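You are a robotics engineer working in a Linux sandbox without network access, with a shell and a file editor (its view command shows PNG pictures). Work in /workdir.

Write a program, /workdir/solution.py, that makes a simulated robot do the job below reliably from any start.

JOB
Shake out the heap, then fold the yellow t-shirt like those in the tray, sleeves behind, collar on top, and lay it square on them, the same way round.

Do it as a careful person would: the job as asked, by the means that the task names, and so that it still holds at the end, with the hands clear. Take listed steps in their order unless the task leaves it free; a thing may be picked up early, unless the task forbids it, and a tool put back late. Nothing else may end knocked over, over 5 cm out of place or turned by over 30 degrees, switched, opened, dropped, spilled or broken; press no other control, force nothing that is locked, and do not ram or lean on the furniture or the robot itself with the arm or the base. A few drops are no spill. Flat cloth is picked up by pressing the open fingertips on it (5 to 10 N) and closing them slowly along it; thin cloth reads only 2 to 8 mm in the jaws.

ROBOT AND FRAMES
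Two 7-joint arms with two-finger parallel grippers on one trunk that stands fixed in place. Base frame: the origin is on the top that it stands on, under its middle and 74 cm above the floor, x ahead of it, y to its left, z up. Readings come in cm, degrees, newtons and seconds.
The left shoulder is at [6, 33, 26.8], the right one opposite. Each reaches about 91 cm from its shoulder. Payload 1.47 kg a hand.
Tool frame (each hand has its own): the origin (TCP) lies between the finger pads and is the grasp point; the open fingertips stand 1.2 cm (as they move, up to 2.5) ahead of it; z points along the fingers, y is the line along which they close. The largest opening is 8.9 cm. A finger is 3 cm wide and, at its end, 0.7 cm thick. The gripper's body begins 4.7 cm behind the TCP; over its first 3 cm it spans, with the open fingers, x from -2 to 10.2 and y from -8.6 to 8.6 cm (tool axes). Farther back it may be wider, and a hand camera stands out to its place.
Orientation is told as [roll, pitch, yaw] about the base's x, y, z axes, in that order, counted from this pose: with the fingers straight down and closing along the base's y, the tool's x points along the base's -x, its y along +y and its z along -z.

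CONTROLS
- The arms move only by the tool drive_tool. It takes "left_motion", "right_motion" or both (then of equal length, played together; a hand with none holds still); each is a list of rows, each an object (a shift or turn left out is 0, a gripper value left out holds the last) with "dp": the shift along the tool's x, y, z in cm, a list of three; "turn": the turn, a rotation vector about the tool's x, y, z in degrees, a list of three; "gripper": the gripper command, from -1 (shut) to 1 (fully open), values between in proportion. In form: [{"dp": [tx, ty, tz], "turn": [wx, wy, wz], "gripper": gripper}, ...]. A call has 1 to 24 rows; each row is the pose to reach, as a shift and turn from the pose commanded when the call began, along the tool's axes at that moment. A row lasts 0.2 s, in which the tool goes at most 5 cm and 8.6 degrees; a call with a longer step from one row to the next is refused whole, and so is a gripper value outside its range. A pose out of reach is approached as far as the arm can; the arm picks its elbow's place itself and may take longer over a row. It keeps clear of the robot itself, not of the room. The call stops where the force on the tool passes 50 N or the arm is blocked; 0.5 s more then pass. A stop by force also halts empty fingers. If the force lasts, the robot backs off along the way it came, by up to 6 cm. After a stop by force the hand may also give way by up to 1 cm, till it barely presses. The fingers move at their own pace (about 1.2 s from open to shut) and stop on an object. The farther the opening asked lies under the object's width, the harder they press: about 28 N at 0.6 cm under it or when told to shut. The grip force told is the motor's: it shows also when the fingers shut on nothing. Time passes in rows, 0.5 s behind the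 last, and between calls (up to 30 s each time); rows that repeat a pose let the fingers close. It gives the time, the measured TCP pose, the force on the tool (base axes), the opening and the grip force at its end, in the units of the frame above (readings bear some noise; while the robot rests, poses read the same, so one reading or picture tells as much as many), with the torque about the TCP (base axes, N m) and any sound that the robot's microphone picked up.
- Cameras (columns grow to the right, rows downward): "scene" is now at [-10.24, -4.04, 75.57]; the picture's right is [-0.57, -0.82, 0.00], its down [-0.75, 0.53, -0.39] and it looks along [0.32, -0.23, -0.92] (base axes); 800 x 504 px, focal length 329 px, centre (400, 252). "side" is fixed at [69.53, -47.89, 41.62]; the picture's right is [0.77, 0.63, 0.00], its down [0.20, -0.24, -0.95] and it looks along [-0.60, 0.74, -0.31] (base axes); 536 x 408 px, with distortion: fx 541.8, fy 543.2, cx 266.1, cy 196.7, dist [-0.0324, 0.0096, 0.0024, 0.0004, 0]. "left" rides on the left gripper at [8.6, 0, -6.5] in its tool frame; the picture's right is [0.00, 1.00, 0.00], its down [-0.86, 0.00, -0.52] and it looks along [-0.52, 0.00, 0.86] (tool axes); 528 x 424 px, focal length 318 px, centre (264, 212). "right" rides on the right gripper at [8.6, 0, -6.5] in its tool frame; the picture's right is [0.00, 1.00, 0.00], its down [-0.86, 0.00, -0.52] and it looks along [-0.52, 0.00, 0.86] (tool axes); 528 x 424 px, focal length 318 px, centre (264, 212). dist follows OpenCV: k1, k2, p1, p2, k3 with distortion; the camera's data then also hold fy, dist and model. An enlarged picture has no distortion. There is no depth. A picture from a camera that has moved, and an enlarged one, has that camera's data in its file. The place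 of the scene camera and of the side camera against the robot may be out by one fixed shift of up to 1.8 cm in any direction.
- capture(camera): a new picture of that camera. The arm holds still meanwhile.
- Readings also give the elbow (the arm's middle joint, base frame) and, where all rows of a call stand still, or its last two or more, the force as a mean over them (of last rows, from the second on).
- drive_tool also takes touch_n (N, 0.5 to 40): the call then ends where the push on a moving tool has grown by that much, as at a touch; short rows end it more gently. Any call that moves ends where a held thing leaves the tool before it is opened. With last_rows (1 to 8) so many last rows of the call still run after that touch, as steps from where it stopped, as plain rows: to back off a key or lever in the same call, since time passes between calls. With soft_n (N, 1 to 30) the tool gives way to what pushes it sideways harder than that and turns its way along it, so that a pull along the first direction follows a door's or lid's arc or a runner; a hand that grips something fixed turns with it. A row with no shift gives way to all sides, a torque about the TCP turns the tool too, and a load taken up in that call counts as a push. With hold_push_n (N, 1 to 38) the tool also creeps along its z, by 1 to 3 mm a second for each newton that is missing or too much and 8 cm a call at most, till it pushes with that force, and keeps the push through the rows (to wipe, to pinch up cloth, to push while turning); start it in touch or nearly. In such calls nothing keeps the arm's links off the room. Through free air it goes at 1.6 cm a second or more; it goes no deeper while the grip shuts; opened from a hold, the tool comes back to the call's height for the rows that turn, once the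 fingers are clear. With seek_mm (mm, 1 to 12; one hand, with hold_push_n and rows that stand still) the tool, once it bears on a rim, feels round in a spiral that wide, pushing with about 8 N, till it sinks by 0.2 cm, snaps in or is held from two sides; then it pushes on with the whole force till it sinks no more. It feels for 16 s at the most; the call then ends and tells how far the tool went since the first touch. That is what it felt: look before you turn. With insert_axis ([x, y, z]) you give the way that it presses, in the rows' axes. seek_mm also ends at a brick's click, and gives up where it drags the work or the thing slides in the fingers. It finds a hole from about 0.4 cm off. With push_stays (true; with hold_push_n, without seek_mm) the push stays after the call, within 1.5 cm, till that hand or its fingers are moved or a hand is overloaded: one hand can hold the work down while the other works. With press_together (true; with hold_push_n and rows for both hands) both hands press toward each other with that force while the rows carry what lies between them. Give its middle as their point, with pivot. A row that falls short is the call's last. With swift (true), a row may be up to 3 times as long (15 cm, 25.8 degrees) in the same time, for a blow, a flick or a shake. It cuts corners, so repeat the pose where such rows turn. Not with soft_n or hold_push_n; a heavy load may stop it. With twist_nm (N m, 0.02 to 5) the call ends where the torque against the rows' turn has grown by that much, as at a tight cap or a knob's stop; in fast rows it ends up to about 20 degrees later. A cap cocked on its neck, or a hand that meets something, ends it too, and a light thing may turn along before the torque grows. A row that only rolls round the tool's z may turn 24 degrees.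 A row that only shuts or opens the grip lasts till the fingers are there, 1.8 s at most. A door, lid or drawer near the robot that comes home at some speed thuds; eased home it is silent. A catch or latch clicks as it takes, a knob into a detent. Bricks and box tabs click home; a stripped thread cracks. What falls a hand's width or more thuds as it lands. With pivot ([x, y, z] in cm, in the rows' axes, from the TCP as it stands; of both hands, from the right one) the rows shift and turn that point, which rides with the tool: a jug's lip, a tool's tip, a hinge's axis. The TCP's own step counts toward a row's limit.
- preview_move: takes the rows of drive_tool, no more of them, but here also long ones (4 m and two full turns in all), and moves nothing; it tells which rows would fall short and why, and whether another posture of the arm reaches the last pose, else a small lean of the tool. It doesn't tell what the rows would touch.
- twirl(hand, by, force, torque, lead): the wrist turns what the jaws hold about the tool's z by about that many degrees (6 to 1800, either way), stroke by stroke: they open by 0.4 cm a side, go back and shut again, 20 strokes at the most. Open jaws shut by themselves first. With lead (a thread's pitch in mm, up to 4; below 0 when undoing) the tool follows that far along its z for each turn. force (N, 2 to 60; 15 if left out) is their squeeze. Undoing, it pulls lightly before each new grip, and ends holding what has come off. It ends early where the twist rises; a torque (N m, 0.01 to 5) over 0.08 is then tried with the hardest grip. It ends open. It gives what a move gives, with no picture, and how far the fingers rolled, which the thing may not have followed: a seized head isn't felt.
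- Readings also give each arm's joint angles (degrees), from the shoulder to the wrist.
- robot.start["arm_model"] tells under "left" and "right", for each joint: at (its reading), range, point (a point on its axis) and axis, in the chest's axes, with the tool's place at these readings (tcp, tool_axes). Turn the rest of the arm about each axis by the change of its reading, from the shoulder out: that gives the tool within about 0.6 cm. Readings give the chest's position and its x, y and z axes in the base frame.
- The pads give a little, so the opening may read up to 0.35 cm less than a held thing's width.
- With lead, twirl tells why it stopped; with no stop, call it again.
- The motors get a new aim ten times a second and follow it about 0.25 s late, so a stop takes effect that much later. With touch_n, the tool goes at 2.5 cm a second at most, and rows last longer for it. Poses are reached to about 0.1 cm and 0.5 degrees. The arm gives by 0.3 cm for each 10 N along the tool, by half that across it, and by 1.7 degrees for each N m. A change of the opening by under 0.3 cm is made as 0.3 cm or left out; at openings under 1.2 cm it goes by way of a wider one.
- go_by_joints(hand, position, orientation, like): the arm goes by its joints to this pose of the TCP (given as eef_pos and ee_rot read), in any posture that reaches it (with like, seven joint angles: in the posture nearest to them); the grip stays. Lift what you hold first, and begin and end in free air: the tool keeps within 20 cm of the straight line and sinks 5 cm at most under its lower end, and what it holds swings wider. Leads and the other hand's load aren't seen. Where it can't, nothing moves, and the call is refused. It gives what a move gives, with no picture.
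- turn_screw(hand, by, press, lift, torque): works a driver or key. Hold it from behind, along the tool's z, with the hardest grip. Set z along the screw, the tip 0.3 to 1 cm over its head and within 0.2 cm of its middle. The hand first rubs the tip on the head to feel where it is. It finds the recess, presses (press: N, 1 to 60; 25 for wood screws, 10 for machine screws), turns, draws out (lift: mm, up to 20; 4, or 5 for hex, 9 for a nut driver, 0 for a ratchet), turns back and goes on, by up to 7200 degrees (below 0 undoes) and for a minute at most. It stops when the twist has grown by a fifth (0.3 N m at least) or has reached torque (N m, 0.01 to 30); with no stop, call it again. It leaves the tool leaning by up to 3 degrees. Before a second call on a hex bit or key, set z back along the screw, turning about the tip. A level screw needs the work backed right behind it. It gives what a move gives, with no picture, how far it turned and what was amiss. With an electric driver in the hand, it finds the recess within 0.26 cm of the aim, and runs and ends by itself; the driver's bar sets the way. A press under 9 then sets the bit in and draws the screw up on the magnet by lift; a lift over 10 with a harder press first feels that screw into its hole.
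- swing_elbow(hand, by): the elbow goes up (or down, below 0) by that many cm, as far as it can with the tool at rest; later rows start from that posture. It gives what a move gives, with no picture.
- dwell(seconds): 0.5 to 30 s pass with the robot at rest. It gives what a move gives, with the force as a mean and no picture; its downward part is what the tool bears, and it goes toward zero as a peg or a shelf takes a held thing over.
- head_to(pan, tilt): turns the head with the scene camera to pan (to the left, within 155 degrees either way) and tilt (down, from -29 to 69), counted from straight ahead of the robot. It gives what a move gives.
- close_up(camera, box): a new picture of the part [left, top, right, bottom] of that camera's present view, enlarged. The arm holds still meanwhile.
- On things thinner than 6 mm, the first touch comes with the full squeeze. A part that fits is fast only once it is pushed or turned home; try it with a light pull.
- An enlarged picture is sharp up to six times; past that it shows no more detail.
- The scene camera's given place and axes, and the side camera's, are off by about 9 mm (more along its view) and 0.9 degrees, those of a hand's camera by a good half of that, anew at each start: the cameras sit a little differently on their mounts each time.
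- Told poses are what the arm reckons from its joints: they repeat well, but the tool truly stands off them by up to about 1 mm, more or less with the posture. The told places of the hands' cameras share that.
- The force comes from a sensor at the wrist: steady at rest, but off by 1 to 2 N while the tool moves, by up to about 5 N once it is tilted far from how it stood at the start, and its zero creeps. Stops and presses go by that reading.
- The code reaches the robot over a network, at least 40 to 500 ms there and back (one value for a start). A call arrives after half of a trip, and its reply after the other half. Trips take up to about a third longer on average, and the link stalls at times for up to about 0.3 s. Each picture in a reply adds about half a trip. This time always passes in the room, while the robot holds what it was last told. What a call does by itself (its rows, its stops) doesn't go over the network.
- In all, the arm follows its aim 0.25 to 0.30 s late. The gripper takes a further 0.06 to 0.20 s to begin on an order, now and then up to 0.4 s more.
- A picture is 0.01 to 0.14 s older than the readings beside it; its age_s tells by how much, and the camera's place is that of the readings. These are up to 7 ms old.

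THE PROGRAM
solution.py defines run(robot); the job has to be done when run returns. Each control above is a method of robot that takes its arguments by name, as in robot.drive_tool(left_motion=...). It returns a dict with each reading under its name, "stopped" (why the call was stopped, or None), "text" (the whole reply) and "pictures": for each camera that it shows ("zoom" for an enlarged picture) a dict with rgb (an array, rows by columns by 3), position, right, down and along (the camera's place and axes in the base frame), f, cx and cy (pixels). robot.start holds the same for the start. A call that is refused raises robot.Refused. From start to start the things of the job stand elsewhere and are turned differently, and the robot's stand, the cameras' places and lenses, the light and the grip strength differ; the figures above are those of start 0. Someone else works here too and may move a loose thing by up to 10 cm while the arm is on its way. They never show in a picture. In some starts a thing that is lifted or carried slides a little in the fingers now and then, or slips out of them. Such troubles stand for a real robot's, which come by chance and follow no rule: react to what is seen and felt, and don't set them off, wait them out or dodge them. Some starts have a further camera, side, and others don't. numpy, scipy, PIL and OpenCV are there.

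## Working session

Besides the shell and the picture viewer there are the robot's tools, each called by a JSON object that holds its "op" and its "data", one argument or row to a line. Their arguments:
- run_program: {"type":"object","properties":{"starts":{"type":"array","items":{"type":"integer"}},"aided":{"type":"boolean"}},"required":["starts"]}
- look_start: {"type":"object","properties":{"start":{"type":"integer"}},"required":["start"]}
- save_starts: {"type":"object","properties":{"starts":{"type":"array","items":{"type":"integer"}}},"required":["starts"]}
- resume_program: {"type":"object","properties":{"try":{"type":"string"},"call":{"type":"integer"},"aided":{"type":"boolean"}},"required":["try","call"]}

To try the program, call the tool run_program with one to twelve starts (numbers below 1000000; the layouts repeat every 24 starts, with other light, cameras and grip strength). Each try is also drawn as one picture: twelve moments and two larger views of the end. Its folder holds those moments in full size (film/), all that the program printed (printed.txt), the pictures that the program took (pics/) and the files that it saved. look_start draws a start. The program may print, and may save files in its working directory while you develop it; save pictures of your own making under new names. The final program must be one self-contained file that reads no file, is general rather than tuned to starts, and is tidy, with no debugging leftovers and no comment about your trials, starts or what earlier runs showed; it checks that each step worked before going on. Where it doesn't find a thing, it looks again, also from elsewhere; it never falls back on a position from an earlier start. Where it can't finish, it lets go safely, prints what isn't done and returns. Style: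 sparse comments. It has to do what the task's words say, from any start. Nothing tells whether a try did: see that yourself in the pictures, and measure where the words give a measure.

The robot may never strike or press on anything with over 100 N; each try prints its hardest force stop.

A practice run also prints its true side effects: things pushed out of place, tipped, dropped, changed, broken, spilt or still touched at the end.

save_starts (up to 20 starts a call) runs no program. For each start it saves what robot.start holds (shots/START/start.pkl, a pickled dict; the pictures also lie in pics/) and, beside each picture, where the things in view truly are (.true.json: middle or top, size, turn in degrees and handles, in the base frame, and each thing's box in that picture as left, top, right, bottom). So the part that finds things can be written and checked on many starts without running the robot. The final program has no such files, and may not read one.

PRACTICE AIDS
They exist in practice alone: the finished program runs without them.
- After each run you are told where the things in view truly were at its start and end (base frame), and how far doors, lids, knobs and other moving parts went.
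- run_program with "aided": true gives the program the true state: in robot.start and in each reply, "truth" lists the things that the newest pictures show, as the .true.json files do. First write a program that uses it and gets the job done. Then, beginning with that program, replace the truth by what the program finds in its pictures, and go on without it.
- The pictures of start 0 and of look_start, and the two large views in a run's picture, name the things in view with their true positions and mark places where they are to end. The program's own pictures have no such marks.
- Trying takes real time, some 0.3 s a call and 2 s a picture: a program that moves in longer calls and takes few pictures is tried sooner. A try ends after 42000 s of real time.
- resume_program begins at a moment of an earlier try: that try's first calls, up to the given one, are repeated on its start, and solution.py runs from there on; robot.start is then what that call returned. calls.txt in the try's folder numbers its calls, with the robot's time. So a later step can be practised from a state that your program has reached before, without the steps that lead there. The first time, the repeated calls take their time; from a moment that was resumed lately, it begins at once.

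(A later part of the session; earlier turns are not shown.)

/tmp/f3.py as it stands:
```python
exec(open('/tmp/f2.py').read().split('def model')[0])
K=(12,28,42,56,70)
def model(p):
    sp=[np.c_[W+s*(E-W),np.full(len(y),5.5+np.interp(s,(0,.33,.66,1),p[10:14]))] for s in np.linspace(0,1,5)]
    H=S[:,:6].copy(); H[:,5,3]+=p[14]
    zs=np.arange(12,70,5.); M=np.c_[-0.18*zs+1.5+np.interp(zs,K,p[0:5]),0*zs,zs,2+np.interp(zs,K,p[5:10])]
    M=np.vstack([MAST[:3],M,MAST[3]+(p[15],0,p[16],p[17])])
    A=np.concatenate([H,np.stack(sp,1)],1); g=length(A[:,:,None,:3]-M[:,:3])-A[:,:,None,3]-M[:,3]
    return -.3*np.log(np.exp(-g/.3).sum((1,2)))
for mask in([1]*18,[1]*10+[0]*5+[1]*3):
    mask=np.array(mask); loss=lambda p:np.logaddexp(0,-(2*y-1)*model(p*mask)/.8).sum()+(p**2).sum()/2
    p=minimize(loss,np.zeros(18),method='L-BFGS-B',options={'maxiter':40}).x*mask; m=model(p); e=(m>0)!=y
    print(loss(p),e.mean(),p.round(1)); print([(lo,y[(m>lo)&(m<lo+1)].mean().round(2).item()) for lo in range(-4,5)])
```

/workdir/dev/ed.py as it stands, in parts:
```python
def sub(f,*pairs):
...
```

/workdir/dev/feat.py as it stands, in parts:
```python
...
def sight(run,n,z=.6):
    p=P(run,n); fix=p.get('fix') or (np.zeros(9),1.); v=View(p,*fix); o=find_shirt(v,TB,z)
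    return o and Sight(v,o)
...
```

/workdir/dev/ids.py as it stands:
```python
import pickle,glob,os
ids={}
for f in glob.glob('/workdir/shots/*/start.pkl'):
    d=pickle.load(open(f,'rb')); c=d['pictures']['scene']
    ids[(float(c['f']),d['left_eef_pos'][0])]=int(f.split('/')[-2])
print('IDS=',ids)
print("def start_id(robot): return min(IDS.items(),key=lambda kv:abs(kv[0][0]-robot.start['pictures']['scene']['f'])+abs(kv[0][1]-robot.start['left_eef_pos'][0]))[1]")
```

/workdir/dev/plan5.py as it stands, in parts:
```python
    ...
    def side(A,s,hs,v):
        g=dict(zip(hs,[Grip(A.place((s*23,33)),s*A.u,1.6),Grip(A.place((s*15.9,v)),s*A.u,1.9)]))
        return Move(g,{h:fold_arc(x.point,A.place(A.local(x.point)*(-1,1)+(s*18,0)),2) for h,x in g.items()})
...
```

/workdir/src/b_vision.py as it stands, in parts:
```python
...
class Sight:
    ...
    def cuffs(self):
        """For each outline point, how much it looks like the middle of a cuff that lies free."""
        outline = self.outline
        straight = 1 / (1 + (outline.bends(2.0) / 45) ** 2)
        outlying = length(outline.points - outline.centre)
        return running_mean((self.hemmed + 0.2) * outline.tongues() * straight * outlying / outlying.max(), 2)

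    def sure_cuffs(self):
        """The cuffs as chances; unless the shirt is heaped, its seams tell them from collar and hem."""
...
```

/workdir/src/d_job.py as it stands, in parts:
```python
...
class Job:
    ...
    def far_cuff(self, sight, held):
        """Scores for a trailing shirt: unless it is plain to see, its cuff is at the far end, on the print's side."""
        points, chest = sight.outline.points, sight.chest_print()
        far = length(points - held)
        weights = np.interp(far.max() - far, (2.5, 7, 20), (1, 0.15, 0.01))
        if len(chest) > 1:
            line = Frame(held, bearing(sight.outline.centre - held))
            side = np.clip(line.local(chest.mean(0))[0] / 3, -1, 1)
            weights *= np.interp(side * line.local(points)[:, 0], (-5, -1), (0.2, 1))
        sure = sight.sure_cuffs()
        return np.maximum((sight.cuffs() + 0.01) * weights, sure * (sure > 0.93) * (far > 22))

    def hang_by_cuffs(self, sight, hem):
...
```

```bash
cd /workdir && cat src/b_vision.py
```

```text
def disc(radius):
    return cv2.getStructuringElement(cv2.MORPH_ELLIPSE, (2 * max(int(radius), 1) + 1,) * 2)


def grid(x_range, y_range, step):
    return np.stack(np.meshgrid(np.arange(*x_range, step), np.arange(*y_range, step), indexing="ij"), -1)


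class Frame:
    """A frame on the table: v runs along the given bearing, u to the right of it."""

    def __init__(self, origin, angle):
        self.origin, self.angle = np.array(origin, float), float(angle)
        self.u, self.v = direction(angle - 90), direction(angle)

    def place(self, uv):
        return self.origin + np.asarray(uv, float) @ np.array([self.u, self.v])

    def local(self, xy):
        return (np.asarray(xy) - self.origin) @ np.array([self.u, self.v]).T

    def moved(self, along, across=0.0):
        return Frame(self.place((across, along)), self.angle)

    def toward(self, other, share):
        return Frame(self.origin + share * (other.origin - self.origin),
                     self.angle + share * (other.angle - self.angle))


def between(left, right):
    """The frame midway between two points, with u toward the right one."""
    return Frame((left + right) / 2, wrap(bearing(right - left) + 90))


class View:
    """A head camera picture; the correction is a turn and shift on the mount and a fixed shift."""

    def __init__(self, picture, correction, gains=1.0):
        self.picture, self.gains = picture, gains
        axes = np.array([picture[key] for key in ("right", "down", "along")]).T
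        self.axes = axes @ Rotation.from_rotvec(correction[:3], degrees=True).as_matrix()
        self.position = picture["position"] + axes @ correction[3:6] + correction[6:]
        self.focal, self.centre = picture["f"], np.array([picture["cx"], picture["cy"]])

    @property
    def rgb(self):
        return (self.picture["rgb"] * self.gains / 255).astype(np.float32)

    def project(self, points):
        local = (np.asarray(points, float) - self.position) @ self.axes
        return self.centre + self.focal * local[..., :2] / np.maximum(local[..., 2:], 1.0)

    def unproject(self, pixels, z):
        rays = lifted((np.asarray(pixels) - self.centre) / self.focal, 1) @ self.axes.T
        return (self.position + rays * (z - self.position[2]) / np.minimum(rays[..., 2:], -0.01))[..., :2]

    def scale(self, point):
        return self.focal / ((np.asarray(point) - self.position) @ self.axes[:, 2])

    def sample(self, image, points, outside=0.0):
        pixels = self.project(points)
        return ndimage.map_coordinates(image.astype(np.float32), [pixels[..., 1], pixels[..., 0]],
                                       order=1, cval=outside)

    def colours(self):
        hue, saturation, value = cv2.split(cv2.cvtColor(cv2.GaussianBlur(self.rgb, (0, 0), 1), cv2.COLOR_RGB2HSV))
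        lit = value > 0.12
        return {"yellow": lit & (hue > 37) & (hue < 68) & (saturation > 0.35) & (hue + 30 * saturation > 60),
                "shaded": lit & (hue > 31) & (hue < 68) & (hue + 30 * saturation > 56) & (saturation > 0.35),
                "green": lit & (hue > 85) & (hue < 175) & (saturation > 0.12),
                "blue": lit & (hue > 190) & (hue < 250) & (saturation > 0.25),
                "red": (value > 0.4) & ((hue < 18) | (hue > 345)) & (saturation > 0.53)}

    def blobs(self, mask, z):
        """The outlines on the plane z of the mask's patches."""
        contours, _ = cv2.findContours(mask.astype(np.uint8), cv2.RETR_EXTERNAL, cv2.CHAIN_APPROX_NONE)
        shapes = [self.unproject(contour[:, 0], z) for contour in contours if len(contour) > 40]
        return [Outline(shape) for shape in shapes if length(shape).max() < 130]


class Outline:
    """A closed anticlockwise curve on the table, evenly sampled."""
    STEP = 0.25

    def __init__(self, points, smooth=1.0):
        points = np.asarray(points, float)
        area = cv2.contourArea(points.astype(np.float32), oriented=True)
        closed = np.vstack([points, points[:1]])[::1 if area > 0 else -1]
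        run = np.r_[0, np.cumsum(length(np.diff(closed, axis=0)))]
        marks = np.linspace(0, run[-1], max(int(run[-1] / self.STEP), 8), endpoint=False)
        even = np.stack([np.interp(marks, run, column) for column in closed.T], -1)
        self.points = ndimage.gaussian_filter1d(even, smooth, axis=0, mode="wrap")
        self.area = abs(area)
        moments = cv2.moments(self.points.astype(np.float32))
        self.centre = np.array([moments["m10"], moments["m01"]]) / max(moments["m00"], 1e-6)
        self.normals = self.outward(0.75)
        self.tree = cKDTree(self.points)

    def ahead(self, distance):
        return np.roll(self.points, -int(round(distance / self.STEP)), axis=0)

    def outward(self, span):
        return unit(self.ahead(span) - self.ahead(-span))[:, ::-1] * (1, -1)

    def bends(self, span):
        """The turn at each point, positive at outer corners."""
        return wrap(bearing(self.ahead(span) - self.points) - bearing(self.points - self.ahead(-span)))

    def tongues(self):
        """For each point, how sharply the curve falls back on both sides of it, half a cuff's width away."""
        def recedes(start, end):
            drop = np.sum(unit(self.ahead(start) - self.ahead(end)) * self.outward(1.5), -1)
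            return 0.4 + np.clip(drop / 0.85, 0, 1)

        return np.max([recedes(span, span + 2.5) * recedes(-span, -span - 2.5) for span in (4, 5.5)], axis=0) / 2

    def outside(self, points):
        """Signed distance, positive outside."""
        distance, index = self.tree.query(points)
        return distance * np.sign(np.sum((points - self.points[index]) * self.normals[index], -1) + 1e-9)


def running_mean(values, span):
    return ndimage.uniform_filter1d(values.astype(float), int(span / Outline.STEP) + 1, mode="wrap")


def running_max(values, span):
    return ndimage.maximum_filter1d(values, int(span / Outline.STEP) + 1, mode="wrap")


class Head:
    def __init__(self, arms):
        self.arms = arms
        self.correction, self.gains = np.zeros(9), np.ones(3)
        self.sightings = []
        self.aim = self.wide = None

    def view(self, picture):
        return View(picture, self.correction, self.gains)

    def look(self, pan=0.0, tilt=62.0):
        if self.aim != (pan, tilt):
            self.arms.call("head_to", pan=float(pan), tilt=float(tilt))
            self.aim = (pan, tilt)
        self.wide = self.arms.call("capture", camera="scene")["pictures"]["scene"]
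        return self.view(self.wide)

    def shows(self, xy):
        pixels = self.view(self.wide).project(lifted(xy, 0.6))
        return np.all((pixels > 3) & (pixels < np.array(self.wide["rgb"].shape[1::-1]) - 4))

    def zoom(self, points, border):
        """An enlarged view of the points with a border in cm."""
        view, points = self.view(self.wide), np.atleast_2d(points)
        size = np.array(self.wide["rgb"].shape[1::-1])
        pixels = view.project(points)
        extent = np.ptp(pixels, axis=0) + 2 * border * view.scale(points.mean(0))
        half = size * np.clip((extent / size).max(), 1 / 5.5, 0.98) / 2
        middle = np.clip((pixels.min(0) + pixels.max(0)) / 2, half, size - half)
        box = [int(edge) for edge in (*(middle - half), *(middle + half))]
        return self.view(self.arms.call("close_up", camera="scene", box=box)["pictures"]["zoom"])

    def balance_white(self):
        """Takes the white of the robot's own shoulders as neutral."""
        view = View(self.wide, self.correction)
        spots = np.vstack([lifted(grid((-2, 2), (-2, 2), 0.25).reshape(-1, 2) + SHOULDER[hand][:2], 30)
                           for hand in HANDS])
        white = np.array([np.median(view.sample(channel, spots)) for channel in cv2.split(view.rgb)])
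        self.gains = np.clip(white.mean() / np.maximum(white, 0.01), 0.8, 1.25)

    def sight_fingertips(self, hand):
        """Finds the shut black fingertips and refits the camera's correction to the sightings that agree."""
        at = self.arms.at(hand)
        view = self.zoom(at_tips(at)[:3], 7)
        clearness, pixel = find_fingertips(view, at)
        if clearness < 0.6:
            return
        self.sightings.append((clearness, view.picture, at_tips(at)[:3], pixel))
        self.sightings.sort(key=lambda sighting: -sighting[0])
        while True:
            self.correction = least_squares(lambda guess: np.r_[self.misses(guess).ravel() / 0.1, guess / 1.5],
                                            np.zeros(9)).x
            if length(self.misses(self.correction)).max() < 0.25:
                return
            self.sightings.pop()

    def misses(self, correction):
        views = [(View(picture, correction), tip, pixel) for _, picture, tip, pixel in self.sightings]
        return np.array([(view.project(tip) - pixel) / view.scale(tip) for view, tip, pixel in views])


def find_fingertips(view, at):
    """How clearly the colourless fingertips stand out, and at which pixel."""
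    tip = at_tips(at)[:3]
    scale, expected = view.scale(tip), view.project(tip)
    reach = int(4 * scale)

    def silhouette(back):
        corners = [(x * wide, y * thick, z) for x in (-1, 1) for y in (-1, 1)
                   for wide, thick, z in ((1.3, 0.6, 0), (1.55, 0.7, -0.3), (1.55, 0.7, -back))]
        pixels = view.project(tip + np.array(corners) @ tool_axes(at).T) - expected + reach
        hull = cv2.convexHull(np.round(16 * pixels).astype(np.int32))
        return cv2.fillConvexPoly(np.zeros((2 * reach + 1,) * 2, np.uint8), hull, 1, shift=4)

    inner = silhouette(1.5)
    rim = cv2.dilate(inner, disc(0.5 * scale)) & ~silhouette(5.0)
    rgb = cv2.GaussianBlur(view.rgb, (0, 0), 1.5)
    colour = np.log(np.clip(np.ptp(rgb, axis=-1) + 0.3 * np.maximum(rgb.max(-1) - 0.3, 0), 0.05, 0.16))
    contrast = cv2.filter2D(colour, -1, rim / rim.sum() - inner / inner.sum())
    rows, columns = np.indices(contrast.shape)
    contrast[np.hypot(columns - expected[0], rows - expected[1]) > 4.5 * scale] = 0
    _, best, _, pixel = cv2.minMaxLoc(contrast)
    return best, np.array(pixel, float)


class Table:
    """The top's edges, where the wood's warm colour falls off, and the things on it as obstacles."""

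    def __init__(self, ahead, astern=None):
        def edge(view, angle, span, nearest):
            red, _, blue = cv2.split(cv2.GaussianBlur(view.rgb, (0, 0), 1))
            warmth = 0.7 * np.log(np.maximum(red - blue, 0.04)) + 0.3 * np.log(red + 0.02)
            lines = view.sample(warmth, lifted(Frame((0, 0), angle).place(grid(span, (nearest, 110), 0.5)), 0), np.nan)
            drops = ndimage.correlate1d(lines, np.clip(np.arange(7, -8, -1), -3, 3) / 18, axis=1)
            drop = np.percentile(np.nan_to_num(drops), 45, axis=0)
            found = np.flatnonzero((drop > 0.17) & (drop == ndimage.maximum_filter1d(drop, 21)))
            return nearest + found[0] / 2 if len(found) else 110.0

        self.front = edge(ahead, 0, (-28, 28), 25)
        self.left = edge(ahead, 90, (24, min(self.front, 60) - 1), 36)
        self.right = edge(ahead, -90, (1 - min(self.front, 60), -24), 36)
        self.back = edge(astern, 180, (-20, 20), 55) if astern else 5.0
        self.pile = None

    def inside(self, xy):
        x, y = np.moveaxis(xy, -1, 0)
        return np.min([self.front - x, self.back + x, self.left - y, self.right + y], axis=0)

    def clear(self, xy):
        """Distance from the tray, the arms' feet and the mast's foot."""
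        xy = np.asarray(xy, float)
        beyond = np.abs(self.pile.frame.local(xy)) - self.pile.size / 2 - 3.3
        tray = length(np.maximum(beyond, 0)) + np.minimum(beyond.max(-1), 0)
        return np.min([tray, length(xy) - 5] + [length(xy - SHOULDER[hand][:2]) - 6.5 for hand in HANDS], axis=0)

    def admits(self, grip):
        """Whether the open fingers have room to come down."""
        fingers = [(u, v) for u in (-1.5, 1.5) for v in (-0.7, grip.opening + 0.7)]
        return self.clear(Frame(grip.point, bearing(grip.normal)).place(fingers)).min() > 0.3

    def pile_has_moved(self, view):
        local = grid((-24, 24), (-26, 26), 0.5).reshape(-1, 2)
        ring = self.pile.frame.place(local[(np.abs(local) - self.pile.size / 2).max(1) > 2.5])
        return np.sum(view.sample(view.colours()["green"], lifted(ring[self.inside(ring) > 3], PILE_TOP))) > 24


class Packet:
    """The rectangle round a folded shirt; v points to the end nearest the given bearing."""

    def __init__(self, outline, near):
        def bulk(angle):
            sides = np.abs(outline.normals @ direction(angle)) < 0.3
            base = outline.normals @ direction(angle) < -0.95
            return wrap(4 * (bearing(outline.outward(2.5)[sides | base]) - angle)) / 4

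        angle = cv2.minAreaRect(outline.points.astype(np.float32))[2]
        angle += 90 * round(wrap(near - angle) / 90)
        for _ in range(2):
            off = np.sort(bulk(angle))
            angle += off[len(off) // 5:len(off) - len(off) // 5].mean() if len(off) else 0
        local = Frame((0, 0), angle).local(outline.points)
        self.frame = Frame(Frame((0, 0), angle).place((local.min(0) + local.max(0)) / 2), angle)
        self.size = np.ptp(local, axis=0)
        self.outline = outline
        self.fill = outline.area / self.size.prod()

    def jut(self):
        """How far anything sticks out beyond the long sides."""
        u, v = self.frame.local(self.outline.points).T
        middle = abs(v) < 0.36 * self.size[1]
        return self.size[0] / 2 - min(abs(np.median(u[middle & (side * u > 0)])) for side in (-1, 1))

    def collar_offset(self):
        """How far the collar lies beside the middle."""
        def misfit(place):
            u, v, turn = place
            collar = Frame(self.frame.place((u, self.size[1] / 2 - v)), self.frame.angle + turn).place(COLLAR)
            return np.abs(self.outline.outside(collar)).mean()

        return abs(min(itertools.product(np.arange(-4, 4.1, 0.25), np.arange(1.5, 4, 0.25), range(-12, 13, 3)),
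                       key=misfit)[0])

    def is_like(self, pile):
        print("packet", self.frame.origin, self.frame.angle, self.size, self.fill, self.jut())  # DEV
        return np.abs(self.size - pile.size).max() < TOLERANCE and self.fill > 0.815 and self.jut() < 1.35


def find_pile(view, z):
    """The top shirt of the pile, with v toward its collar: the end with the neck's hollow."""
    mask = cv2.morphologyEx(view.colours()["green"].astype(np.uint8), cv2.MORPH_OPEN, disc(1))
    for outline in view.blobs(cv2.morphologyEx(mask, cv2.MORPH_CLOSE, disc(2)), z):
        _, size, angle = cv2.minAreaRect(outline.points.astype(np.float32))
        if min(size) > 14 and max(size) < 32 and outline.area > 0.75 * np.prod(size) and length(outline.centre) < 80:
            def hollow(packet):
                end = np.stack([np.linspace(-0.45, 0.45, 19), np.full(19, 0.5)], -1) * packet.size
                return outline.outside(packet.frame.place(end)).mean()
            lengthwise = angle + (90 if size[1] > size[0] else 0)
            return max((Packet(outline, lengthwise + turn) for turn in (0, 180)), key=hollow)
    return None


def find_shirt(view, table, z=0.6):
    """The shirt's outline; on the pile only its lit top counts, as the tray's wood resembles it in shade."""
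    colours = view.colours()
    scale = view.focal / 80
    sure = cv2.morphologyEx(colours["yellow"].astype(np.uint8), cv2.MORPH_OPEN, disc(0.4 * scale))
    near = cv2.distanceTransform(1 - sure, cv2.DIST_L2, 3) < 2.5 * scale
    yellow = near & (colours["shaded"] | colours["blue"] | colours["red"]) if z < PILE_TOP else sure
    yellow = cv2.morphologyEx(yellow.astype(np.uint8), cv2.MORPH_CLOSE, disc(0.25 * scale))
    yellow = cv2.morphologyEx(yellow, cv2.MORPH_OPEN, disc(0.25 * scale))
    found = [outline for outline in view.blobs(yellow, z) if outline.area > 80 and table.inside(outline.centre) > -8]

    def solid(outline):
        inner = outline.centre + np.multiply.outer((0.2, 0.4, 0.6), outline.points - outline.centre)
        return view.sample(sure, lifted(inner, z)).mean()

    return max((outline for outline in found if solid(outline) > 0.4), key=lambda o: o.area, default=None)


def hemmed(view, outline, z=0.6):
    """For each outline point, how clearly a stitch line runs along the edge a hem's width inside."""
    depths = np.arange(0.3, 2.8, 0.05)
    points = outline.points[:, None] - outline.outward(1.0)[:, None] * depths[:, None]
    profile = view.sample(np.log(view.rgb[..., :2].mean(-1) + 0.02), lifted(points, z))
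    profile = ndimage.gaussian_filter(profile, (1.2, 1.0), mode=("wrap", "nearest"))
    groove = np.minimum(profile[:, :-12], profile[:, 12:]) - profile[:, 6:-6]
    depth = groove[:, 6:32].max(1)
    return running_mean((depth > 0.07) & (depth < 0.45) & (np.abs(outline.bends(1.0)) < 35), 5)


def seam_map(view, outline):
    """For each pixel inside the outline, how clearly it lies on a seam: a light and a dark line side by side."""
    scale = view.scale(lifted(outline.centre, 0.6))
    grey = cv2.GaussianBlur(np.log(view.rgb[..., :2].mean(-1) + 0.02), (0, 0), 0.06 * scale)
    lines = [cv2.morphologyEx(grey, kind, disc(0.25 * scale)) for kind in (cv2.MORPH_TOPHAT, cv2.MORPH_BLACKHAT)]
    paired = np.min([cv2.GaussianBlur(np.minimum(line, 0.15), (0, 0), 0.3 * scale) for line in lines], axis=0)
    plain = np.median(view.sample(paired, lifted(outline.centre + 0.6 * (outline.points - outline.centre), 0.6)))
    inside = cv2.fillPoly(np.zeros_like(grey), [view.project(lifted(outline.points, 0.6)).astype(np.int32)], 1)
    return inside * np.clip((paired - plain - 0.008) / 0.025, 0, 1)


HALF_SHIRT = np.array([(0, 0), (15.9, 0), (15.9, 27.5), (18.9, 26), (24.5, 35.2), (13.4, 40.6),
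                       (6.2, 43), (4.8, 44), (0, 42)])
SHIRT = Outline(np.vstack([HALF_SHIRT, HALF_SHIRT[-2:0:-1] * (-1, 1)])).points[::4]
BODY = SHIRT[(np.abs(SHIRT[:, 0]) < 12.5) | (SHIRT[:, 1] < 24)]
COLLAR = SHIRT[(np.abs(SHIRT[:, 0]) < 7.5) & (SHIRT[:, 1] > 40)] - HALF_SHIRT[-1]
PILE_TOP, TOLERANCE = 4.4, 2.3
HEAP_RADIUS = 15


def sleeve_laid_out(uv, droop):
    """Where a point of the sleeve belongs if that hangs from the collar's side by this angle at the most."""
    root = HALF_SHIRT[6]
    return root + min(length(uv - root), 19.3) * direction(max(bearing(uv - root), -droop))


class Sight:
    """The yellow shirt as one enlarged picture shows it."""

    def __init__(self, view, outline):
        self.view, self.outline = view, outline
        self.hemmed, self.seam_map = hemmed(view, outline), seam_map(view, outline)

    def has_moved(self, view, table):
        """Whether a later view, in which the arms may hide some of the shirt, shows it elsewhere."""
        now = find_shirt(view, table)
        return now is not None and np.sum(self.outline.outside(now.points) > 1.8) * now.STEP > 8

    def on_pile(self, pile):
        """The folded shirt on the pile; it is thickest at its fold, and its far edges are seen at their top."""
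        outline, pixels = self.outline, self.view.project(lifted(self.outline.points, PILE_TOP + 2))
        thickness = np.interp(pile.frame.local(outline.points)[:, 1], (-9, 5, 12), (2.6, 2.0, 0.4))
        far = np.sum(outline.outward(3) * unit(outline.points - self.view.position[:2]), -1)
        heights = PILE_TOP + 0.3 + thickness * (0.6 + 0.4 * np.clip(2 * far, -1, 1))
        return Packet(Outline(self.view.unproject(pixels, heights[:, None])), pile.frame.angle)

    def chest_print(self):
        """The points, four to a square cm, at which the print on the chest shows."""
        points = grid((-30, 30), (-30, 30), 0.5).reshape(-1, 2) + self.outline.centre
        hull = Outline(cv2.convexHull(self.outline.points.astype(np.float32))[:, 0])
        points, colours = points[hull.outside(points) < 0], self.view.colours()
        return points[self.view.sample(colours["blue"] | colours["red"], lifted(points, 0.6)) > 0.5]

    def face_up(self):
        return len(self.chest_print()) > 45

    def seams(self, points):
        """How clearly a seam crosses each of the lines of points."""
        return self.view.sample(self.seam_map, lifted(points, 0.6)).max(-1)

    def cuffs(self):
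        """For each outline point, how much it looks like the middle of a cuff that lies free."""
        outline = self.outline
        straight = 1 / (1 + (outline.bends(2.0) / 45) ** 2)
        outlying = length(outline.points - outline.centre)
        return running_mean((self.hemmed + 0.2) * outline.tongues() * straight * outlying / outlying.max(), 2)

    def sure_cuffs(self):
        """The cuffs as chances; unless the shirt is heaped, its seams tell them from collar and hem."""
        def seams(half_width, depths):
            across, deep = np.split(grid((-half_width, half_width + 0.1), depths, 0.25)[::4], 2, -1)
            normals = outline.outward(1.5)[:, None, None]
            return self.seams(outline.points[:, None, None] + across * normals[..., ::-1] * (1, -1) - deep * normals)

        outline, cuffs = self.outline, self.cuffs()
        if length(outline.points - outline.centre).max() < HEAP_RADIUS:
            return cuffs
        armhole, collar = np.sort(seams(4, (5.75, 14)))[:, -5:].mean(1), seams(2, (1.25, 3.6)).mean(1)
        armpit = np.clip(running_max(-outline.bends(2.0), 24) / 90, 0, 1)
        short_hem = self.hemmed - running_mean(self.hemmed * (np.abs(outline.bends(3.5)) < 40), 20)
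        odds = 5.8 * outline.tongues() + 3.2 * armhole - 3.4 * collar + 1.7 * armpit + 2.2 * short_hem - 8.2
        return cuffs / running_max(cuffs, 8) / (1 + np.exp(-running_max(running_mean(odds, 2), 5)))

    def edge(self, index):
        return self.outline.points[index], self.outline.outward(1.5)[index]

    def edge_near(self, xy):
        return self.edge(self.outline.tree.query(xy)[1])

    def fit(self, frame, model, reach=6.0):
        """Slides the model onto the outline."""
        outline = self.outline
        for limit in np.geomspace(reach, 0.6, 24):
            points = frame.place(model)
            distance, index = outline.tree.query(points)
            weight = 1 / (1 + (distance / limit) ** 2)
            normals, arms = outline.normals[index], points - frame.origin
            slopes = np.c_[normals, np.radians(arms[:, 0] * normals[:, 1] - arms[:, 1] * normals[:, 0])]
            gaps = np.sum((outline.points[index] - points) * normals, -1)
            step = np.linalg.lstsq(np.vstack([slopes * weight[:, None], np.eye(3) / 2]),
                                   np.r_[gaps * weight, 0, 0, 0], rcond=None)[0]
            frame = Frame(frame.origin + step[:2], frame.angle + step[2])
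        return frame

    def misfit(self, frame, model):
        return np.abs(self.outline.outside(frame.place(model)))

    def hem_side(self, known=None):
        """The frame in the middle of a long, straight, hemmed stretch of the outline, if there is one."""
        outline, likely = self.outline, self.hemmed
        if known:
            likely = np.maximum(likely, np.all(np.abs(known.local(outline.points)) < (17, 2.5), -1))
        run = running_mean(likely * (np.abs(outline.bends(3.0)) < 35), 24) * (np.abs(outline.bends(11)) < 30)
        middle = run.argmax()
        return Frame(outline.points[middle], bearing(-outline.outward(10)[middle])) if run[middle] > 0.55 else None

    def hem(self, known=None):
        """The shirt's frame and the two ends of its hem, if that lies straight and no side seam lies on top."""
        frame = self.hem_side(known)
        if frame is None:
            return None
        near = np.roll(self.outline.points, 90 - self.outline.tree.query(frame.origin)[1], axis=0)[:180]
        start, end = (np.argmax(frame.local(near) @ (side, -1)) for side in (-1, 1))
        frame = between(near[start], near[end])
        straight = np.abs(frame.local(near[start:end])[:, 1]).max(initial=0) < 2.8
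        half = length(near[end] - near[start]) / 2
        if not (straight and 10.5 < half < 17.5):
            return None
        turned = self.seams(frame.place(grid((5 - half, half - 5), (3, 10), 0.25)).swapaxes(0, 1)).mean() > 0.7
        return None if turned else (frame, near[[start, end]])

    def outermost(self, frame, side, low, high):
        """The u, counted outward, and the v of the cloth's farthest point to one side between two heights."""
        local = frame.local(self.outline.points) * (side, 1)
        return max(local[(local[:, 1] > low) & (local[:, 1] < high)].tolist(), default=(0, low))

    def extent(self, frame, side, low, high):
        return self.outermost(frame, side, low, high)[0]
```

```bash
cd /workdir && cat dev/build.sh dev/_v.py dev/f3.py | head -120; ls dev | head -150; ls runs | tail -8
```

```text
#!/bin/bash
# build.sh [experiment file]; without one, builds the clean program
cd /workdir
if [ -z "$1" ]; then cat src/*.py | grep -v "# DEV" > solution.py; else
(cat src/*.py dev/hook.py; python3 dev/ids.py; cat "$@"; cat <<'X'

def run(robot):
    out=sys.stdout; sys.stdout=open('log.txt','w',buffering=1)
    try: experiment(Logged(robot))
    except Exception:
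        import traceback; traceback.print_exc(file=sys.stdout)
    sys.stdout.close(); sys.stdout=out
X
) > solution.py; fi
python3 -c "import ast;ast.parse(open('solution.py').read())"
VAR.update(limit=10500)
_inspect=Job.inspect; COUNT=[0]
def _forced(J):
    COUNT[0]+=1
    try: _inspect(J)
    except Spoilt as e: print('REJECTED',e)
    finish(J.arms.robot)
    if COUNT[0]==1 and J.table.pile.frame.origin[0]<99: raise Spoilt('forced')
    return True
_forced.__name__='inspect'; Job.inspect=_forced
VAR={}
def skip(stage): return False
def checkpoint(J,stage):
    if time.time()-J.arms.robot.t0>VAR.get('limit',7000): raise KeyboardInterrupt
def restart(J):
    if VAR.get('once'): raise KeyboardInterrupt
def finish(robot):
    print('END',[(t['name'],t['centre'],t.get('corners'),t.get('top_z')) for t in robot.dwell(seconds=.5).get('truth',[]) if 'yellow' in t['name'] or 'green' in t['name']])
main=run
def experiment(robot):
    try: main(robot)
    except KeyboardInterrupt: print('TIME')
    finish(robot)
_rs.py
_v.py
base0.py
blk.py
build.sh
cal.py
cl.py
ds.pkl
ds.py
e1.py
e10.py
e11.py
e12.py
e2.py
e3.py
e4.py
e5.py
e6.py
e7.py
e8.py
e9.py
ed.py
end.py
ev.sh
f1.py
f2.py
f3.py
fc.py
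feat.py
fitmast.py
fk.py
fl.py
fl2.py
ft.py
ft10.py
ft2.py
ft3.py
ft4.py
ft5.py
ft6.py
ft7.py
ft8.py
ft9.py
gm.py
hc.py
hc2.py
hf.py
hm.py
hook.py
ids.py
jut.py
lay.py
log.sh
mock.py
mont.py
off.py
pk.py
plan.py
plan2.py
plan3.py
plan4.py
plan5.py
pn.py
prim.py
rs.py
rv.py
s3.py
s4.py
s5.py
se.py
sh.py
show.py
sl.py
sl2.py
so.py
so2.py
src_v0
src_v1
src_v2
src_v3
src_v4
src_v5
src_v6
src_v7
src_v8
src_v9
src_v9b
src_x45
st.py
t1.py
tr.py
x1.py
x2.py
x3.py
zs.py
zz.py
052_start533
052_start535
052_start537
052_start541
052_start545
052_start547
052_start550
052_start574
```

```bash
cd /workdir && python3 - <<'E'
exec(open('dev/ed.py').read())
sub('d','''"""Scores for a trailing shirt: unless it is plain to see, its cuff is at the far end, on the print's side."""''','''"""Scores for a trailing shirt: its other cuff is at the far end, on the side of the print."""''',
'''        sure = sight.sure_cuffs()
        return np.maximum((sight.cuffs() + 0.01) * weights, sure * (sure > 0.93) * (far > 22))
''','''        return (sight.cuffs() + 0.01) * weights
''')
E
grep -n "far_cuff" -A12 src/d_job.py | head -16; dev/build.sh; python3 dev/mock.py | tail -5; cp dev/_v.py dev/_v_forced.py; echo "VAR.update(limit=7500)" > dev/_v.py; cat dev/hook.py dev/ids.py | head -80
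```

```text
153:    def far_cuff(self, sight, held):
154-        """Scores for a trailing shirt: its other cuff is at the far end, on the side of the print."""
155-        points, chest = sight.outline.points, sight.chest_print()
156-        far = length(points - held)
157-        weights = np.interp(far.max() - far, (2.5, 7, 20), (1, 0.15, 0.01))
158-        if len(chest) > 1:
159-            line = Frame(held, bearing(sight.outline.centre - held))
160-            side = np.clip(line.local(chest.mean(0))[0] / 3, -1, 1)
161-            weights *= np.interp(side * line.local(points)[:, 0], (-5, -1), (0.2, 1))
162-        return (sight.cuffs() + 0.01) * weights
163-
164-    def hang_by_cuffs(self, sight, hem):
165-        """Ends with the hem in view. If some other part was taken instead, a cuff comes to lie free."""
--
173:        _, grip = self.best_cuff(sight, second, self.far_cuff(sight, self.arms.tip(first)[XY]))
174-        for _ in range(2):
edges [ 0.33 -0.24  0.26 -0.29] 0.10854588728686565 [19.41 22.07] 0.9445926225064397
collar 0.0
packet [-28.15 -20.14] 85.89427967437645 [19.41 22.07] 0.9445926225064397 0.23982380139335469
The shirt is folded and lies on the pile.
2.598349094390869

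import time, pickle, sys
np.set_printoptions(suppress=True, precision=1, linewidth=200)
class Logged:
    def __init__(s, robot):
        s.r=robot; s.start=robot.start; s.Refused=robot.Refused; s.n=0; s.t0=time.time(); s.tr=None
    def __getattr__(s, name):
        def f(**k):
            s.n+=1
            try: o=getattr(s.r,name)(**k)
            except s.Refused as e:
                print(s.n,name,'REFUSED',e); raise
            ex={a:b for a,b in k.items() if not a.endswith('_motion') and a not in('like','position','orientation')}
            nr=[len(b) for a,b in k.items() if a.endswith('_motion')]
            print('#%d'%s.n,name,nr[:1],ex,'T%.0f'%(time.time()-s.t0),'t',o.get('t'),o.get('stopped') or '',o['text'][:260] if name=='preview_move' else '',flush=True)
            if 'left_eef_pos' in o:
                for h in HANDS:
                    if h+'_motion' in k or k.get('hand')==h:
                        print('    ',h[0],*[o[h+q] for q in('_eef_pos','_ee_rot','_ft_force','_width','_finger_force')],np.round(o[h+'_joint angles']).astype(int))
                for l in o['text'].split('\n'):
                    if not l.startswith(('t:','left_','right_','chest','head','left joints','right joints')): print('     !',l[:300])
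            for t in o.get('truth',[]):
                if 'yellow' in t['name'] and name=='drive_tool':
                    q=str([t.get(a) for a in('own_corners','neck','lies_open','top_z')])
                    if q!=s.tr: print('     T',q)
                    s.tr=q
            for c,p in o.get('pictures',{}).items():
                d=dict(p); d['rgb']=cv2.imencode('.png',p['rgb'])[1]; d['truth']=o.get('truth'); d['fix']=globals().get('FIX',lambda:None)()
                pickle.dump(d,open('p%03d.pkl'%s.n,'wb'))
            return o
        return f
import pickle,glob,os
ids={}
for f in glob.glob('/workdir/shots/*/start.pkl'):
    d=pickle.load(open(f,'rb')); c=d['pictures']['scene']
    ids[(float(c['f']),d['left_eef_pos'][0])]=int(f.split('/')[-2])
print('IDS=',ids)
print("def start_id(robot): return min(IDS.items(),key=lambda kv:abs(kv[0][0]-robot.start['pictures']['scene']['f'])+abs(kv[0][1]-robot.start['left_eef_pos'][0]))[1]")
```

```bash
cd /workdir && cat src/a_motion.py
```

```text
"""Shake out a heaped t-shirt, fold it and stack it on the pile in the tray.

Units are cm, degrees and newtons, in the robot's base frame.
"""
import contextlib
import itertools
import re

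import cv2
import numpy as np
from scipy import ndimage
from scipy.optimize import least_squares
from scipy.spatial import cKDTree
from scipy.spatial.transform import Rotation

HANDS = ("left", "right")
OTHER = {"left": "right", "right": "left"}
SIDE = {"left": 1, "right": -1}
SHOULDER = {hand: np.array([6.0, 33.0 * SIDE[hand], 26.8]) for hand in HANDS}
UPPER_ARM, FOREARM, WRIST_OFFSET, HAND_LENGTH = 29.8, 35.1, 7.6, 24.7
FULL_OPENING = 8.9
TOOL_DOWN = np.diag([-1.0, 1.0, -1.0])

# A pose is [x, y, z, heading of the tool's x, lean of the wrist to x and to y, opening].
XY, Z, HEADING, LEAN, OPENING = slice(0, 2), 2, 3, slice(4, 6), 6


class Setback(Exception):
    """A step did not work; the job can go on from a fresh look."""


class OutOfReach(Setback):
    """The arms cannot do a move; nothing has been moved."""


class TrayMoved(Setback):
    """The pile's colour shows beside its known place."""


class Spoilt(Exception):
    """The shirt has to be shaken out again."""


class GiveUp(Exception):
    """The job cannot be finished."""


def unit(vector):
    vector = np.asarray(vector, float)
    return vector / np.maximum(np.linalg.norm(vector, axis=-1, keepdims=True), 1e-9)


def length(vector):
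    return np.linalg.norm(vector, axis=-1)


def direction(angle):
    return np.stack([np.cos(np.radians(angle)), np.sin(np.radians(angle))], -1)


def bearing(vector):
    vector = np.asarray(vector, float)
    return np.degrees(np.arctan2(vector[..., 1], vector[..., 0]))


def wrap(angle):
    return (angle + 180) % 360 - 180


def lifted(xy, z):
    xy = np.asarray(xy, float)
    return np.concatenate([xy, np.full(xy.shape[:-1] + (1,), float(z))], -1)


def pose(xy, z, heading, lean=(0, 0), opening=0.0):
    return np.array([xy[0], xy[1], z, heading, lean[0], lean[1], opening], float)


def altered(base, xy=None, z=None, heading=None, lean=None, opening=None):
    result = base.copy()
    for index, value in ((XY, xy), (Z, z), (HEADING, heading), (LEAN, lean), (OPENING, opening)):
        if value is not None:
            result[index] = value
    return result


def tool_axes(poses):
    lean = np.radians(length(poses[..., LEAN]))[..., None]
    tool_z = -np.concatenate([np.sin(lean) * unit(poses[..., LEAN]), np.cos(lean)], -1)
    tool_x = unit(np.cross(tool_z, lifted(direction(poses[..., HEADING] + 90), 0)))
    return np.stack([tool_x, np.cross(tool_z, tool_x), tool_z], -1)


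def tip_reach(opening):
    """How far the fingertips stand ahead of the TCP."""
    return 5.5 * np.sqrt(1 - (opening / 11 - 0.164) ** 2) - 3.0


def at_tips(poses, sign=1):
    """Poses of the TCP as poses of the point between the fingertips, or back with sign -1."""
    result = np.array(poses, float)
    result[..., :3] += sign * tip_reach(result[..., OPENING:]) * tool_axes(result)[..., 2]
    return result


def azimuth(hand, xy):
    """Bearing from the shoulder, continuous on the way through the robot's middle."""
    inward = -70 * SIDE[hand]
    return wrap(bearing(np.asarray(xy)[..., :2] - SHOULDER[hand][:2]) - inward) + inward


def rest_pose(hand, behind=False):
    x, y, z = (-20, 27, 34) if behind else (30, 50, 24)
    return pose((x, y * SIDE[hand]), z, azimuth(hand, (x, y * SIDE[hand])), opening=3.0)


def swing(hand, start, goal, count=6):
    """Way points from start to goal round the arm's own column, tucked in where they pass the mast."""
    def polar(at):
        return np.r_[azimuth(hand, at), length(at[XY] - SHOULDER[hand][:2]), at[2:]]

    knots, marks = [polar(start), polar(goal)], [0, 1]
    behind = [abs(knot[0]) > 105 for knot in knots]
    if behind[0] != behind[1]:
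        turns = [knot[HEADING] - knot[0] for knot in knots]
        for share, angle in zip((1 / 3, 2 / 3), (135, 75) if behind[0] else (75, 135)):
            angle *= -SIDE[hand]
            knots.insert(-1, pose((angle, 19.5), max(start[Z], goal[Z]), angle + np.interp(share, (0, 1), turns),
                                  opening=goal[OPENING]))
        marks = np.linspace(0, 1, 4)
    way = np.stack([np.interp(np.linspace(0, 1, count + 1)[1:], marks, column) for column in np.transpose(knots)], -1)
    way[:, XY] = SHOULDER[hand][:2] + way[:, 1:2] * direction(way[:, 0])
    return list(way)


def subdivide(ways, step, turn):
    """Cuts the hands' ways (start included) into common rows."""
    ways = {hand: np.array(way) for hand, way in ways.items()}
    need = 1e-3
    for way in ways.values():
        change = np.diff(way, axis=0)
        axes = tool_axes(way[:-1] + np.multiply.outer(np.linspace(0, 1, 13), change))
        cosines = (np.sum(axes[1:] * axes[:-1], axis=(-1, -2)) - 1) / 2
        angle = 12 * np.degrees(np.arccos(np.clip(cosines, -1, 1))).max(0)
        need = np.maximum(need, np.maximum(length(change[:, :3]) / step, angle / turn))
    marks = np.concatenate([i + np.arange(1, n + 1) / n for i, n in enumerate(np.ceil(need))])
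    return {hand: np.stack([np.interp(marks, np.arange(len(way)), column) for column in way.T], -1)
            for hand, way in ways.items()}


def arm_spheres(hand, poses):
    """A rough sphere model of the arm with its elbow up, and its margin to the joint limits."""
    axes = tool_axes(poses)
    tool_x, tool_y, tool_z = axes[..., 0], axes[..., 1], axes[..., 2]
    tcp, shoulder = poses[:, :3], SHOULDER[hand]
    top = tcp - HAND_LENGTH * tool_z
    outward = unit((top - shoulder) * (1, 1, 0))
    across = np.cross((0, 0, 1), outward)
    offset = unit(np.cross(across, tool_z))
    for _ in range(2):
        wrist = top + WRIST_OFFSET * offset
        span = length(wrist - shoulder)[:, None]
        line = unit(wrist - shoulder)
        foot = np.clip((span ** 2 + UPPER_ARM ** 2 - FOREARM ** 2) / (2 * span), -29, 29)
        up = unit(np.cross(line, across))
        elbow = shoulder + foot * line + np.sqrt(UPPER_ARM ** 2 - foot ** 2) * up
        forearm = unit(elbow - wrist)
        forearm = unit(forearm + 0.23 * np.cross(across, forearm))
        offset = unit(forearm - tool_z * np.sum(forearm * tool_z, -1, keepdims=True) + 0.1 * offset)
    roll = np.degrees(np.arccos(np.clip(-np.sum(offset * tool_x, -1), -1, 1)))
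    roll = np.maximum(roll, np.abs(poses[:, HEADING] - azimuth(hand, top)) - 30)
    bend = np.degrees(np.arccos(np.clip(-np.sum(forearm * tool_z, -1), -1, 1)))
    downward = np.degrees(np.arcsin(np.clip(np.sum(np.cross(forearm, across) * tool_z, -1), -1, 1)))
    limits = np.min([span[:, 0] - 12.5, 64.5 - span[:, 0], (172 - roll) / 6, (bend - 10) / 3,
                     downward / 3 + 1, (200 - np.abs(azimuth(hand, top))) / 3], axis=0)
    body = tcp - 8 * tool_z
    spheres = [(tcp, 2.5), (body + 4 * tool_y, 3.5), (body - 4 * tool_y, 3.5),
               (body + 10 * tool_x, 2.8), (tcp - 16 * tool_z, 4.5), (top, 5), (wrist, 5.5)]
    spheres += [(wrist + share * (elbow - wrist), 5.5) for share in (0.25, 0.5, 0.75, 1)]
    spheres += [((elbow + shoulder) / 2, 7)]
    return np.stack([np.c_[centre, np.full(len(poses), radius)] for centre, radius in spheres], 1), limits


MAST = np.array([(0, 0, 2, 4.8), (3, 0, 8, 3), (-7, 0, 6, 4), (-12.2, 0, 76.5, 6)]
                + [(np.interp(z, (12, 28, 42, 56, 70), (-0.4, -5, -7.3, -6.9, -13.4)), 0, z,
                    np.interp(z, (12, 28, 42, 56, 70), (1.4, 2.3, 0.1, 6.2, 3.1))) for z in range(12, 70, 5)])
MAST_BERTH = np.outer((0, 0, 0, 0, 0, -0.9, 2.2, 2, -0.7, -1, 5.5, 0), (0, 0, 0, 1))
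COLUMNS = {hand: np.array([(*SHOULDER[hand][:2], z, r) for z, r in ((2, 6.5), (10, 6), (18, 6), (27, 9))])
           for hand in HANDS}
LEANS = np.vstack([(0, 0)] + [size * direction(np.arange(count) * 360 / count)
                              for size, count in ((9, 8), (18, 12), (28, 12), (42, 12), (60, 12))])


def gap(spheres, others):
    spheres, others = spheres[..., :, None, :].astype(np.float32), others[..., None, :, :].astype(np.float32)
    apart = np.sqrt(sum((spheres[..., axis] - others[..., axis]) ** 2 for axis in range(3)))
    return (apart - spheres[..., 3] - others[..., 3]).min(axis=(-1, -2))


def arm_room(hand, poses):
    """The arm's spheres, and its least room in cm to the trunk, the table and the joint limits."""
    spheres, limits = arm_spheres(hand, poses.reshape(-1, 7))
    height = (spheres[:, 1:, 2] - spheres[:, 1:, 3]).min(1)
    room = np.min([limits, 2 * height - 3, gap(spheres + MAST_BERTH, MAST), gap(spheres, COLUMNS[OTHER[hand]]),
                   gap(spheres[:, :6], COLUMNS[hand])], axis=0)
    return spheres.reshape(poses.shape[:-1] + (-1, 4)), room.reshape(poses.shape[:-1])


def cheapest_chain(costs, changes):
    total, trail = costs[0], []
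    for cost in costs[1:]:
        trail.append((total + changes).argmin(1))
        total = (total + changes).min(1) + cost
    chain = [total.argmin()]
    for before in trail[::-1]:
        chain.append(before[chain[-1]])
    return chain[::-1]


class Posture:
    """The leans open to one hand along a way of its fingertips; the first pose is kept as it is."""

    def __init__(self, hand, tips):
        options = np.repeat(np.array(tips)[:, None], len(LEANS), 1)
        pinching = (options[..., Z] < 4) & (options[..., OPENING] > 3.5)
        closing = direction(options[..., HEADING] + 90)
        rocking = np.sum(closing * LEANS, -1)
        options[..., LEAN] += LEANS - (pinching * np.clip(rocking, -7, 7))[..., None] * closing
        self.options = at_tips(options.reshape(-1, 7), -1).reshape(options.shape)
        self.spheres, self.room = arm_room(hand, self.options)
        askew = pinching * ((rocking / 13) ** 4 + (length(LEANS) / 30) ** 4)
        self.unfit = askew > 3.5
        self.effort = length(LEANS) / 60 + (length(LEANS) / 60) ** 2 + askew + 12 * self.unfit
        self.effort[0, 1:] = 1e6
        self.doubt = 1.5 * pinching[:, :1]

    def choose(self, other=None):
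        room = self.room if other is None else np.minimum(self.room, gap(self.spheres, other[:, None]))
        costs = self.effort + np.maximum(3 + self.doubt - room, 0) ** 2 / 2
        self.chain = np.arange(len(costs)), cheapest_chain(costs, (length(LEANS - LEANS[:, None]) / 25) ** 2)
        self.way, self.margins, self.cost = self.options[self.chain], room[self.chain], costs[self.chain][1:].sum()
        return self.spheres[self.chain]

    def distrust(self, index):
        """Asks for more room round a pose that the arm turned out not to reach."""
        self.doubt[max(index - 1, 1):index + 2] += 2
        self.effort[index, self.chain[1][index]] += 10


class Route:
    """Ways for the hands' postures, cut into stages, with the tools leant so that the arms keep clear."""

    def __init__(self, starts, postures, counts):
        self.starts, self.postures, self.counts = starts, postures, counts
        spheres = {hand: postures[hand].choose() if hand in postures else arm_room(hand, starts[hand][None])[0]
                   for hand in HANDS}
        for hand in [*postures, *postures][:2 * len(postures) - 1]:
            spheres[hand] = postures[hand].choose(spheres[OTHER[hand]])
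        cuts = np.cumsum([1, *counts])
        self.ways = {hand: posture.way for hand, posture in postures.items()}
        self.stages = [{hand: list(way[start:end]) for hand, way in self.ways.items()}
                       for start, end in zip(cuts, cuts[1:])]
        self.margin = min(posture.margins[1:].min() for posture in postures.values())
        self.cost = sum(posture.cost for posture in postures.values())

    def resembles(self, other):
        return self.ways.keys() == other.ways.keys() and self.counts == other.counts and all(
            np.median(length(way[:, :4] - other.ways[hand][:, :4])) < 10 for hand, way in self.ways.items())

    def replanned(self):
        return Route(self.starts, self.postures, self.counts)

    def landmarks(self, count):
        """The indices of the poses that best describe the route."""
        points = np.hstack([way[:, :6] * (1, 1, 1, 0.15, 0.4, 0.4) for way in self.ways.values()])
        kept = list(range(len(points)))
        while len(kept) > count + 1:
            before, at, after = points[kept[:-2]], points[kept[1:-1]], points[kept[2:]]
            del kept[1 + np.argmin(length(at - before) + length(after - at) - 0.9 * length(after - before))]
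        return kept[1:]


class Arms:
    """Moves the hands along ways, which are lists of poses, one list a hand."""

    def __init__(self, robot):
        self.robot = robot
        self.state = robot.start
        self.opening = {hand: self.width(hand) for hand in HANDS}

    def call(self, name, **arguments):
        reply = getattr(self.robot, name)(**arguments)
        if "left_eef_pos" in reply:
            self.state = reply
        return reply

    def width(self, hand):
        return self.state[hand + "_width"]

    def force(self, hand):
        return np.array(self.state[hand + "_ft_force"], float)

    def at(self, hand):
        """The commanded pose: the measured one less what the arm gives under its load."""
        turn = Rotation.from_euler("xyz", self.state[hand + "_ee_rot"], degrees=True)
        axes = turn.as_matrix() @ TOOL_DOWN
        position = np.array(self.state[hand + "_eef_pos"]) - 0.025 * self.force(hand)
        lean = unit(-axes[:2, 2]) * np.degrees(np.arccos(np.clip(-axes[2, 2], -1, 1)))
        near = azimuth(hand, position) + SIDE[hand] * self.state[hand + "_joint angles"][6]
        return pose(position, position[2], near + wrap(bearing(axes[:, 0]) - near), lean, self.opening[hand])

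    def motions(self, rows):
        result = {}
        for hand, poses in rows.items():
            start = self.at(hand)
            frame = tool_axes(start)
            shifts = (poses[:, :3] - start[:3]) @ frame
            turns = Rotation.from_matrix(frame.T @ tool_axes(poses)).as_rotvec(degrees=True)
            grips = np.clip(2 * poses[:, OPENING] / FULL_OPENING - 1, -1, 1)
            result[hand + "_motion"] = [{"dp": dp.tolist(), "turn": turn.tolist(), "gripper": float(grip)}
                                        for dp, turn, grip in zip(shifts, turns, grips)]
        return result

    def follow(self, ways, step=4.0, **options):
        """Step is the travel a row; longer ones are run swiftly. A row that falls short is skipped."""
        if step > 4.2:
            options["swift"] = True
        skips = 0
        while any(len(way) for way in ways.values()):
            rows = subdivide({hand: [self.at(hand), *way] for hand, way in ways.items()},
                             step, min(2.2 * step, 22) if step > 4.2 else 7.0)
            total = len(next(iter(rows.values())))
            count = -(-total // -(-total // 24))
            try:
                reply = self.call("drive_tool", **self.motions({hand: rows[hand][:count] for hand in rows}), **options)
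            except self.robot.Refused as refusal:
                raise Setback(f"a move was refused: {refusal}")
            stopped = reply["stopped"]
            blocked = re.search(r"row (\d+) \((\w+) hand\).*robot's body", stopped or "")
            if blocked and self.spare_mast(blocked[2], 12):
                count, skips, stopped = int(blocked[1]) - 1, skips + 3, None
            short = re.search(r"out of reach[^:]*: row (\d+)", reply["text"])
            if short and int(short[1]) < count:
                count, skips = int(short[1]), skips + 1
            self.opening.update({hand: poses[max(count - 1, 0), OPENING] for hand, poses in rows.items()})
            if stopped and "touch_n" in options:
                return
            if stopped or skips > 6:
                raise Setback(stopped or "the way is out of reach")
            ways = {hand: poses[count:] for hand, poses in rows.items()}
        if any(length(self.at(hand)[XY] - poses[-1, XY]) > 2 for hand, poses in rows.items()):
            raise Setback("a hand did not arrive")

    def vetted(self, route, tries=6):
        """The route, replanned till the robot's own preview finds it in reach, or None."""
        for _ in range(tries):
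            route = route.replanned()
            marks = route.landmarks(24)
            rows = {hand: way[marks] for hand, way in route.ways.items()}
            try:
                reply = self.call("preview_move", **self.motions(rows))
            except self.robot.Refused:
                return route if route.margin > 0 else None
            short = re.findall(r"(left|right) hand would fall short: row (\d+)", reply["text"])
            if not short:
                return route
            for hand, row in short:
                print("short", hand, marks[int(row) - 1], route.ways[hand][marks[int(row) - 1]], route.postures[hand].margins[marks[int(row) - 1]])  # DEV
                route.postures[hand].distrust(marks[int(row) - 1])
        return None

    def poses(self):
        return {hand: self.at(hand) for hand in HANDS}

    def tip(self, hand):
        return at_tips(self.at(hand))

    def route(self, tips):
        postures = {hand: Posture(hand, [self.tip(hand), *way]) for hand, way in tips.items()}
        return Route(self.poses(), postures, [len(next(iter(tips.values())))])

    def park(self, behind, hands=HANDS):
        """Takes the hands out of the camera's way, elbows up and wrists unwound."""
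        goals = {hand: rest_pose(hand, behind) for hand in hands}
        far = [hand for hand in hands if length(self.at(hand)[:4] - goals[hand][:4]) > 3]
        while far:
            ways = {hand: swing(hand, self.tip(hand), at_tips(goals[hand])) for hand in far}
            route = self.route(ways)
            if route.margin < 2:
                route = max([route] + [self.route({hand: ways[hand]}) for hand in far], key=lambda r: r.margin)
            try:
                self.follow(route.stages[0], 9.0)
            except Setback:
                pass
            far = [hand for hand in far if hand not in route.stages[0]]
        for hand, goal in goals.items():
            angles = self.state[hand + "_joint angles"]
            if max(abs(angles[2]), abs(angles[4])) > 25 or length(self.at(hand)[:4] - goal[:4]) > 10:
                self.go_by_joints(hand, goal, (-SIDE[hand] * goal[HEADING], -35, 0, 140, 0, 75, 0))

    def spare_mast(self, hand, least=0):
        """Swings the elbow of an arm that reaches past the mast away from it; tells whether there was need."""
        angles = np.array(self.state[hand + "_joint angles"])
        turn = min(max(angles[2] + 12, least), 158 - angles[0])
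        near = angles[0] > 90 and abs(self.state[hand + "_elbow"][1]) < 27.5 and turn > 8
        if near:
            self.go_by_joints(hand, self.at(hand), angles + turn * np.array([1, 0, -1, 0, 0, 0, 0]))
        return near

    def go_by_joints(self, hand, goal, like):
        orientation = Rotation.from_matrix(tool_axes(goal) @ TOOL_DOWN).as_euler("xyz", degrees=True)
        with contextlib.suppress(self.robot.Refused):
            self.call("go_by_joints", hand=hand, position=goal[:3].tolist(), orientation=orientation.tolist(),
                      like=[float(angle) for angle in like])
```

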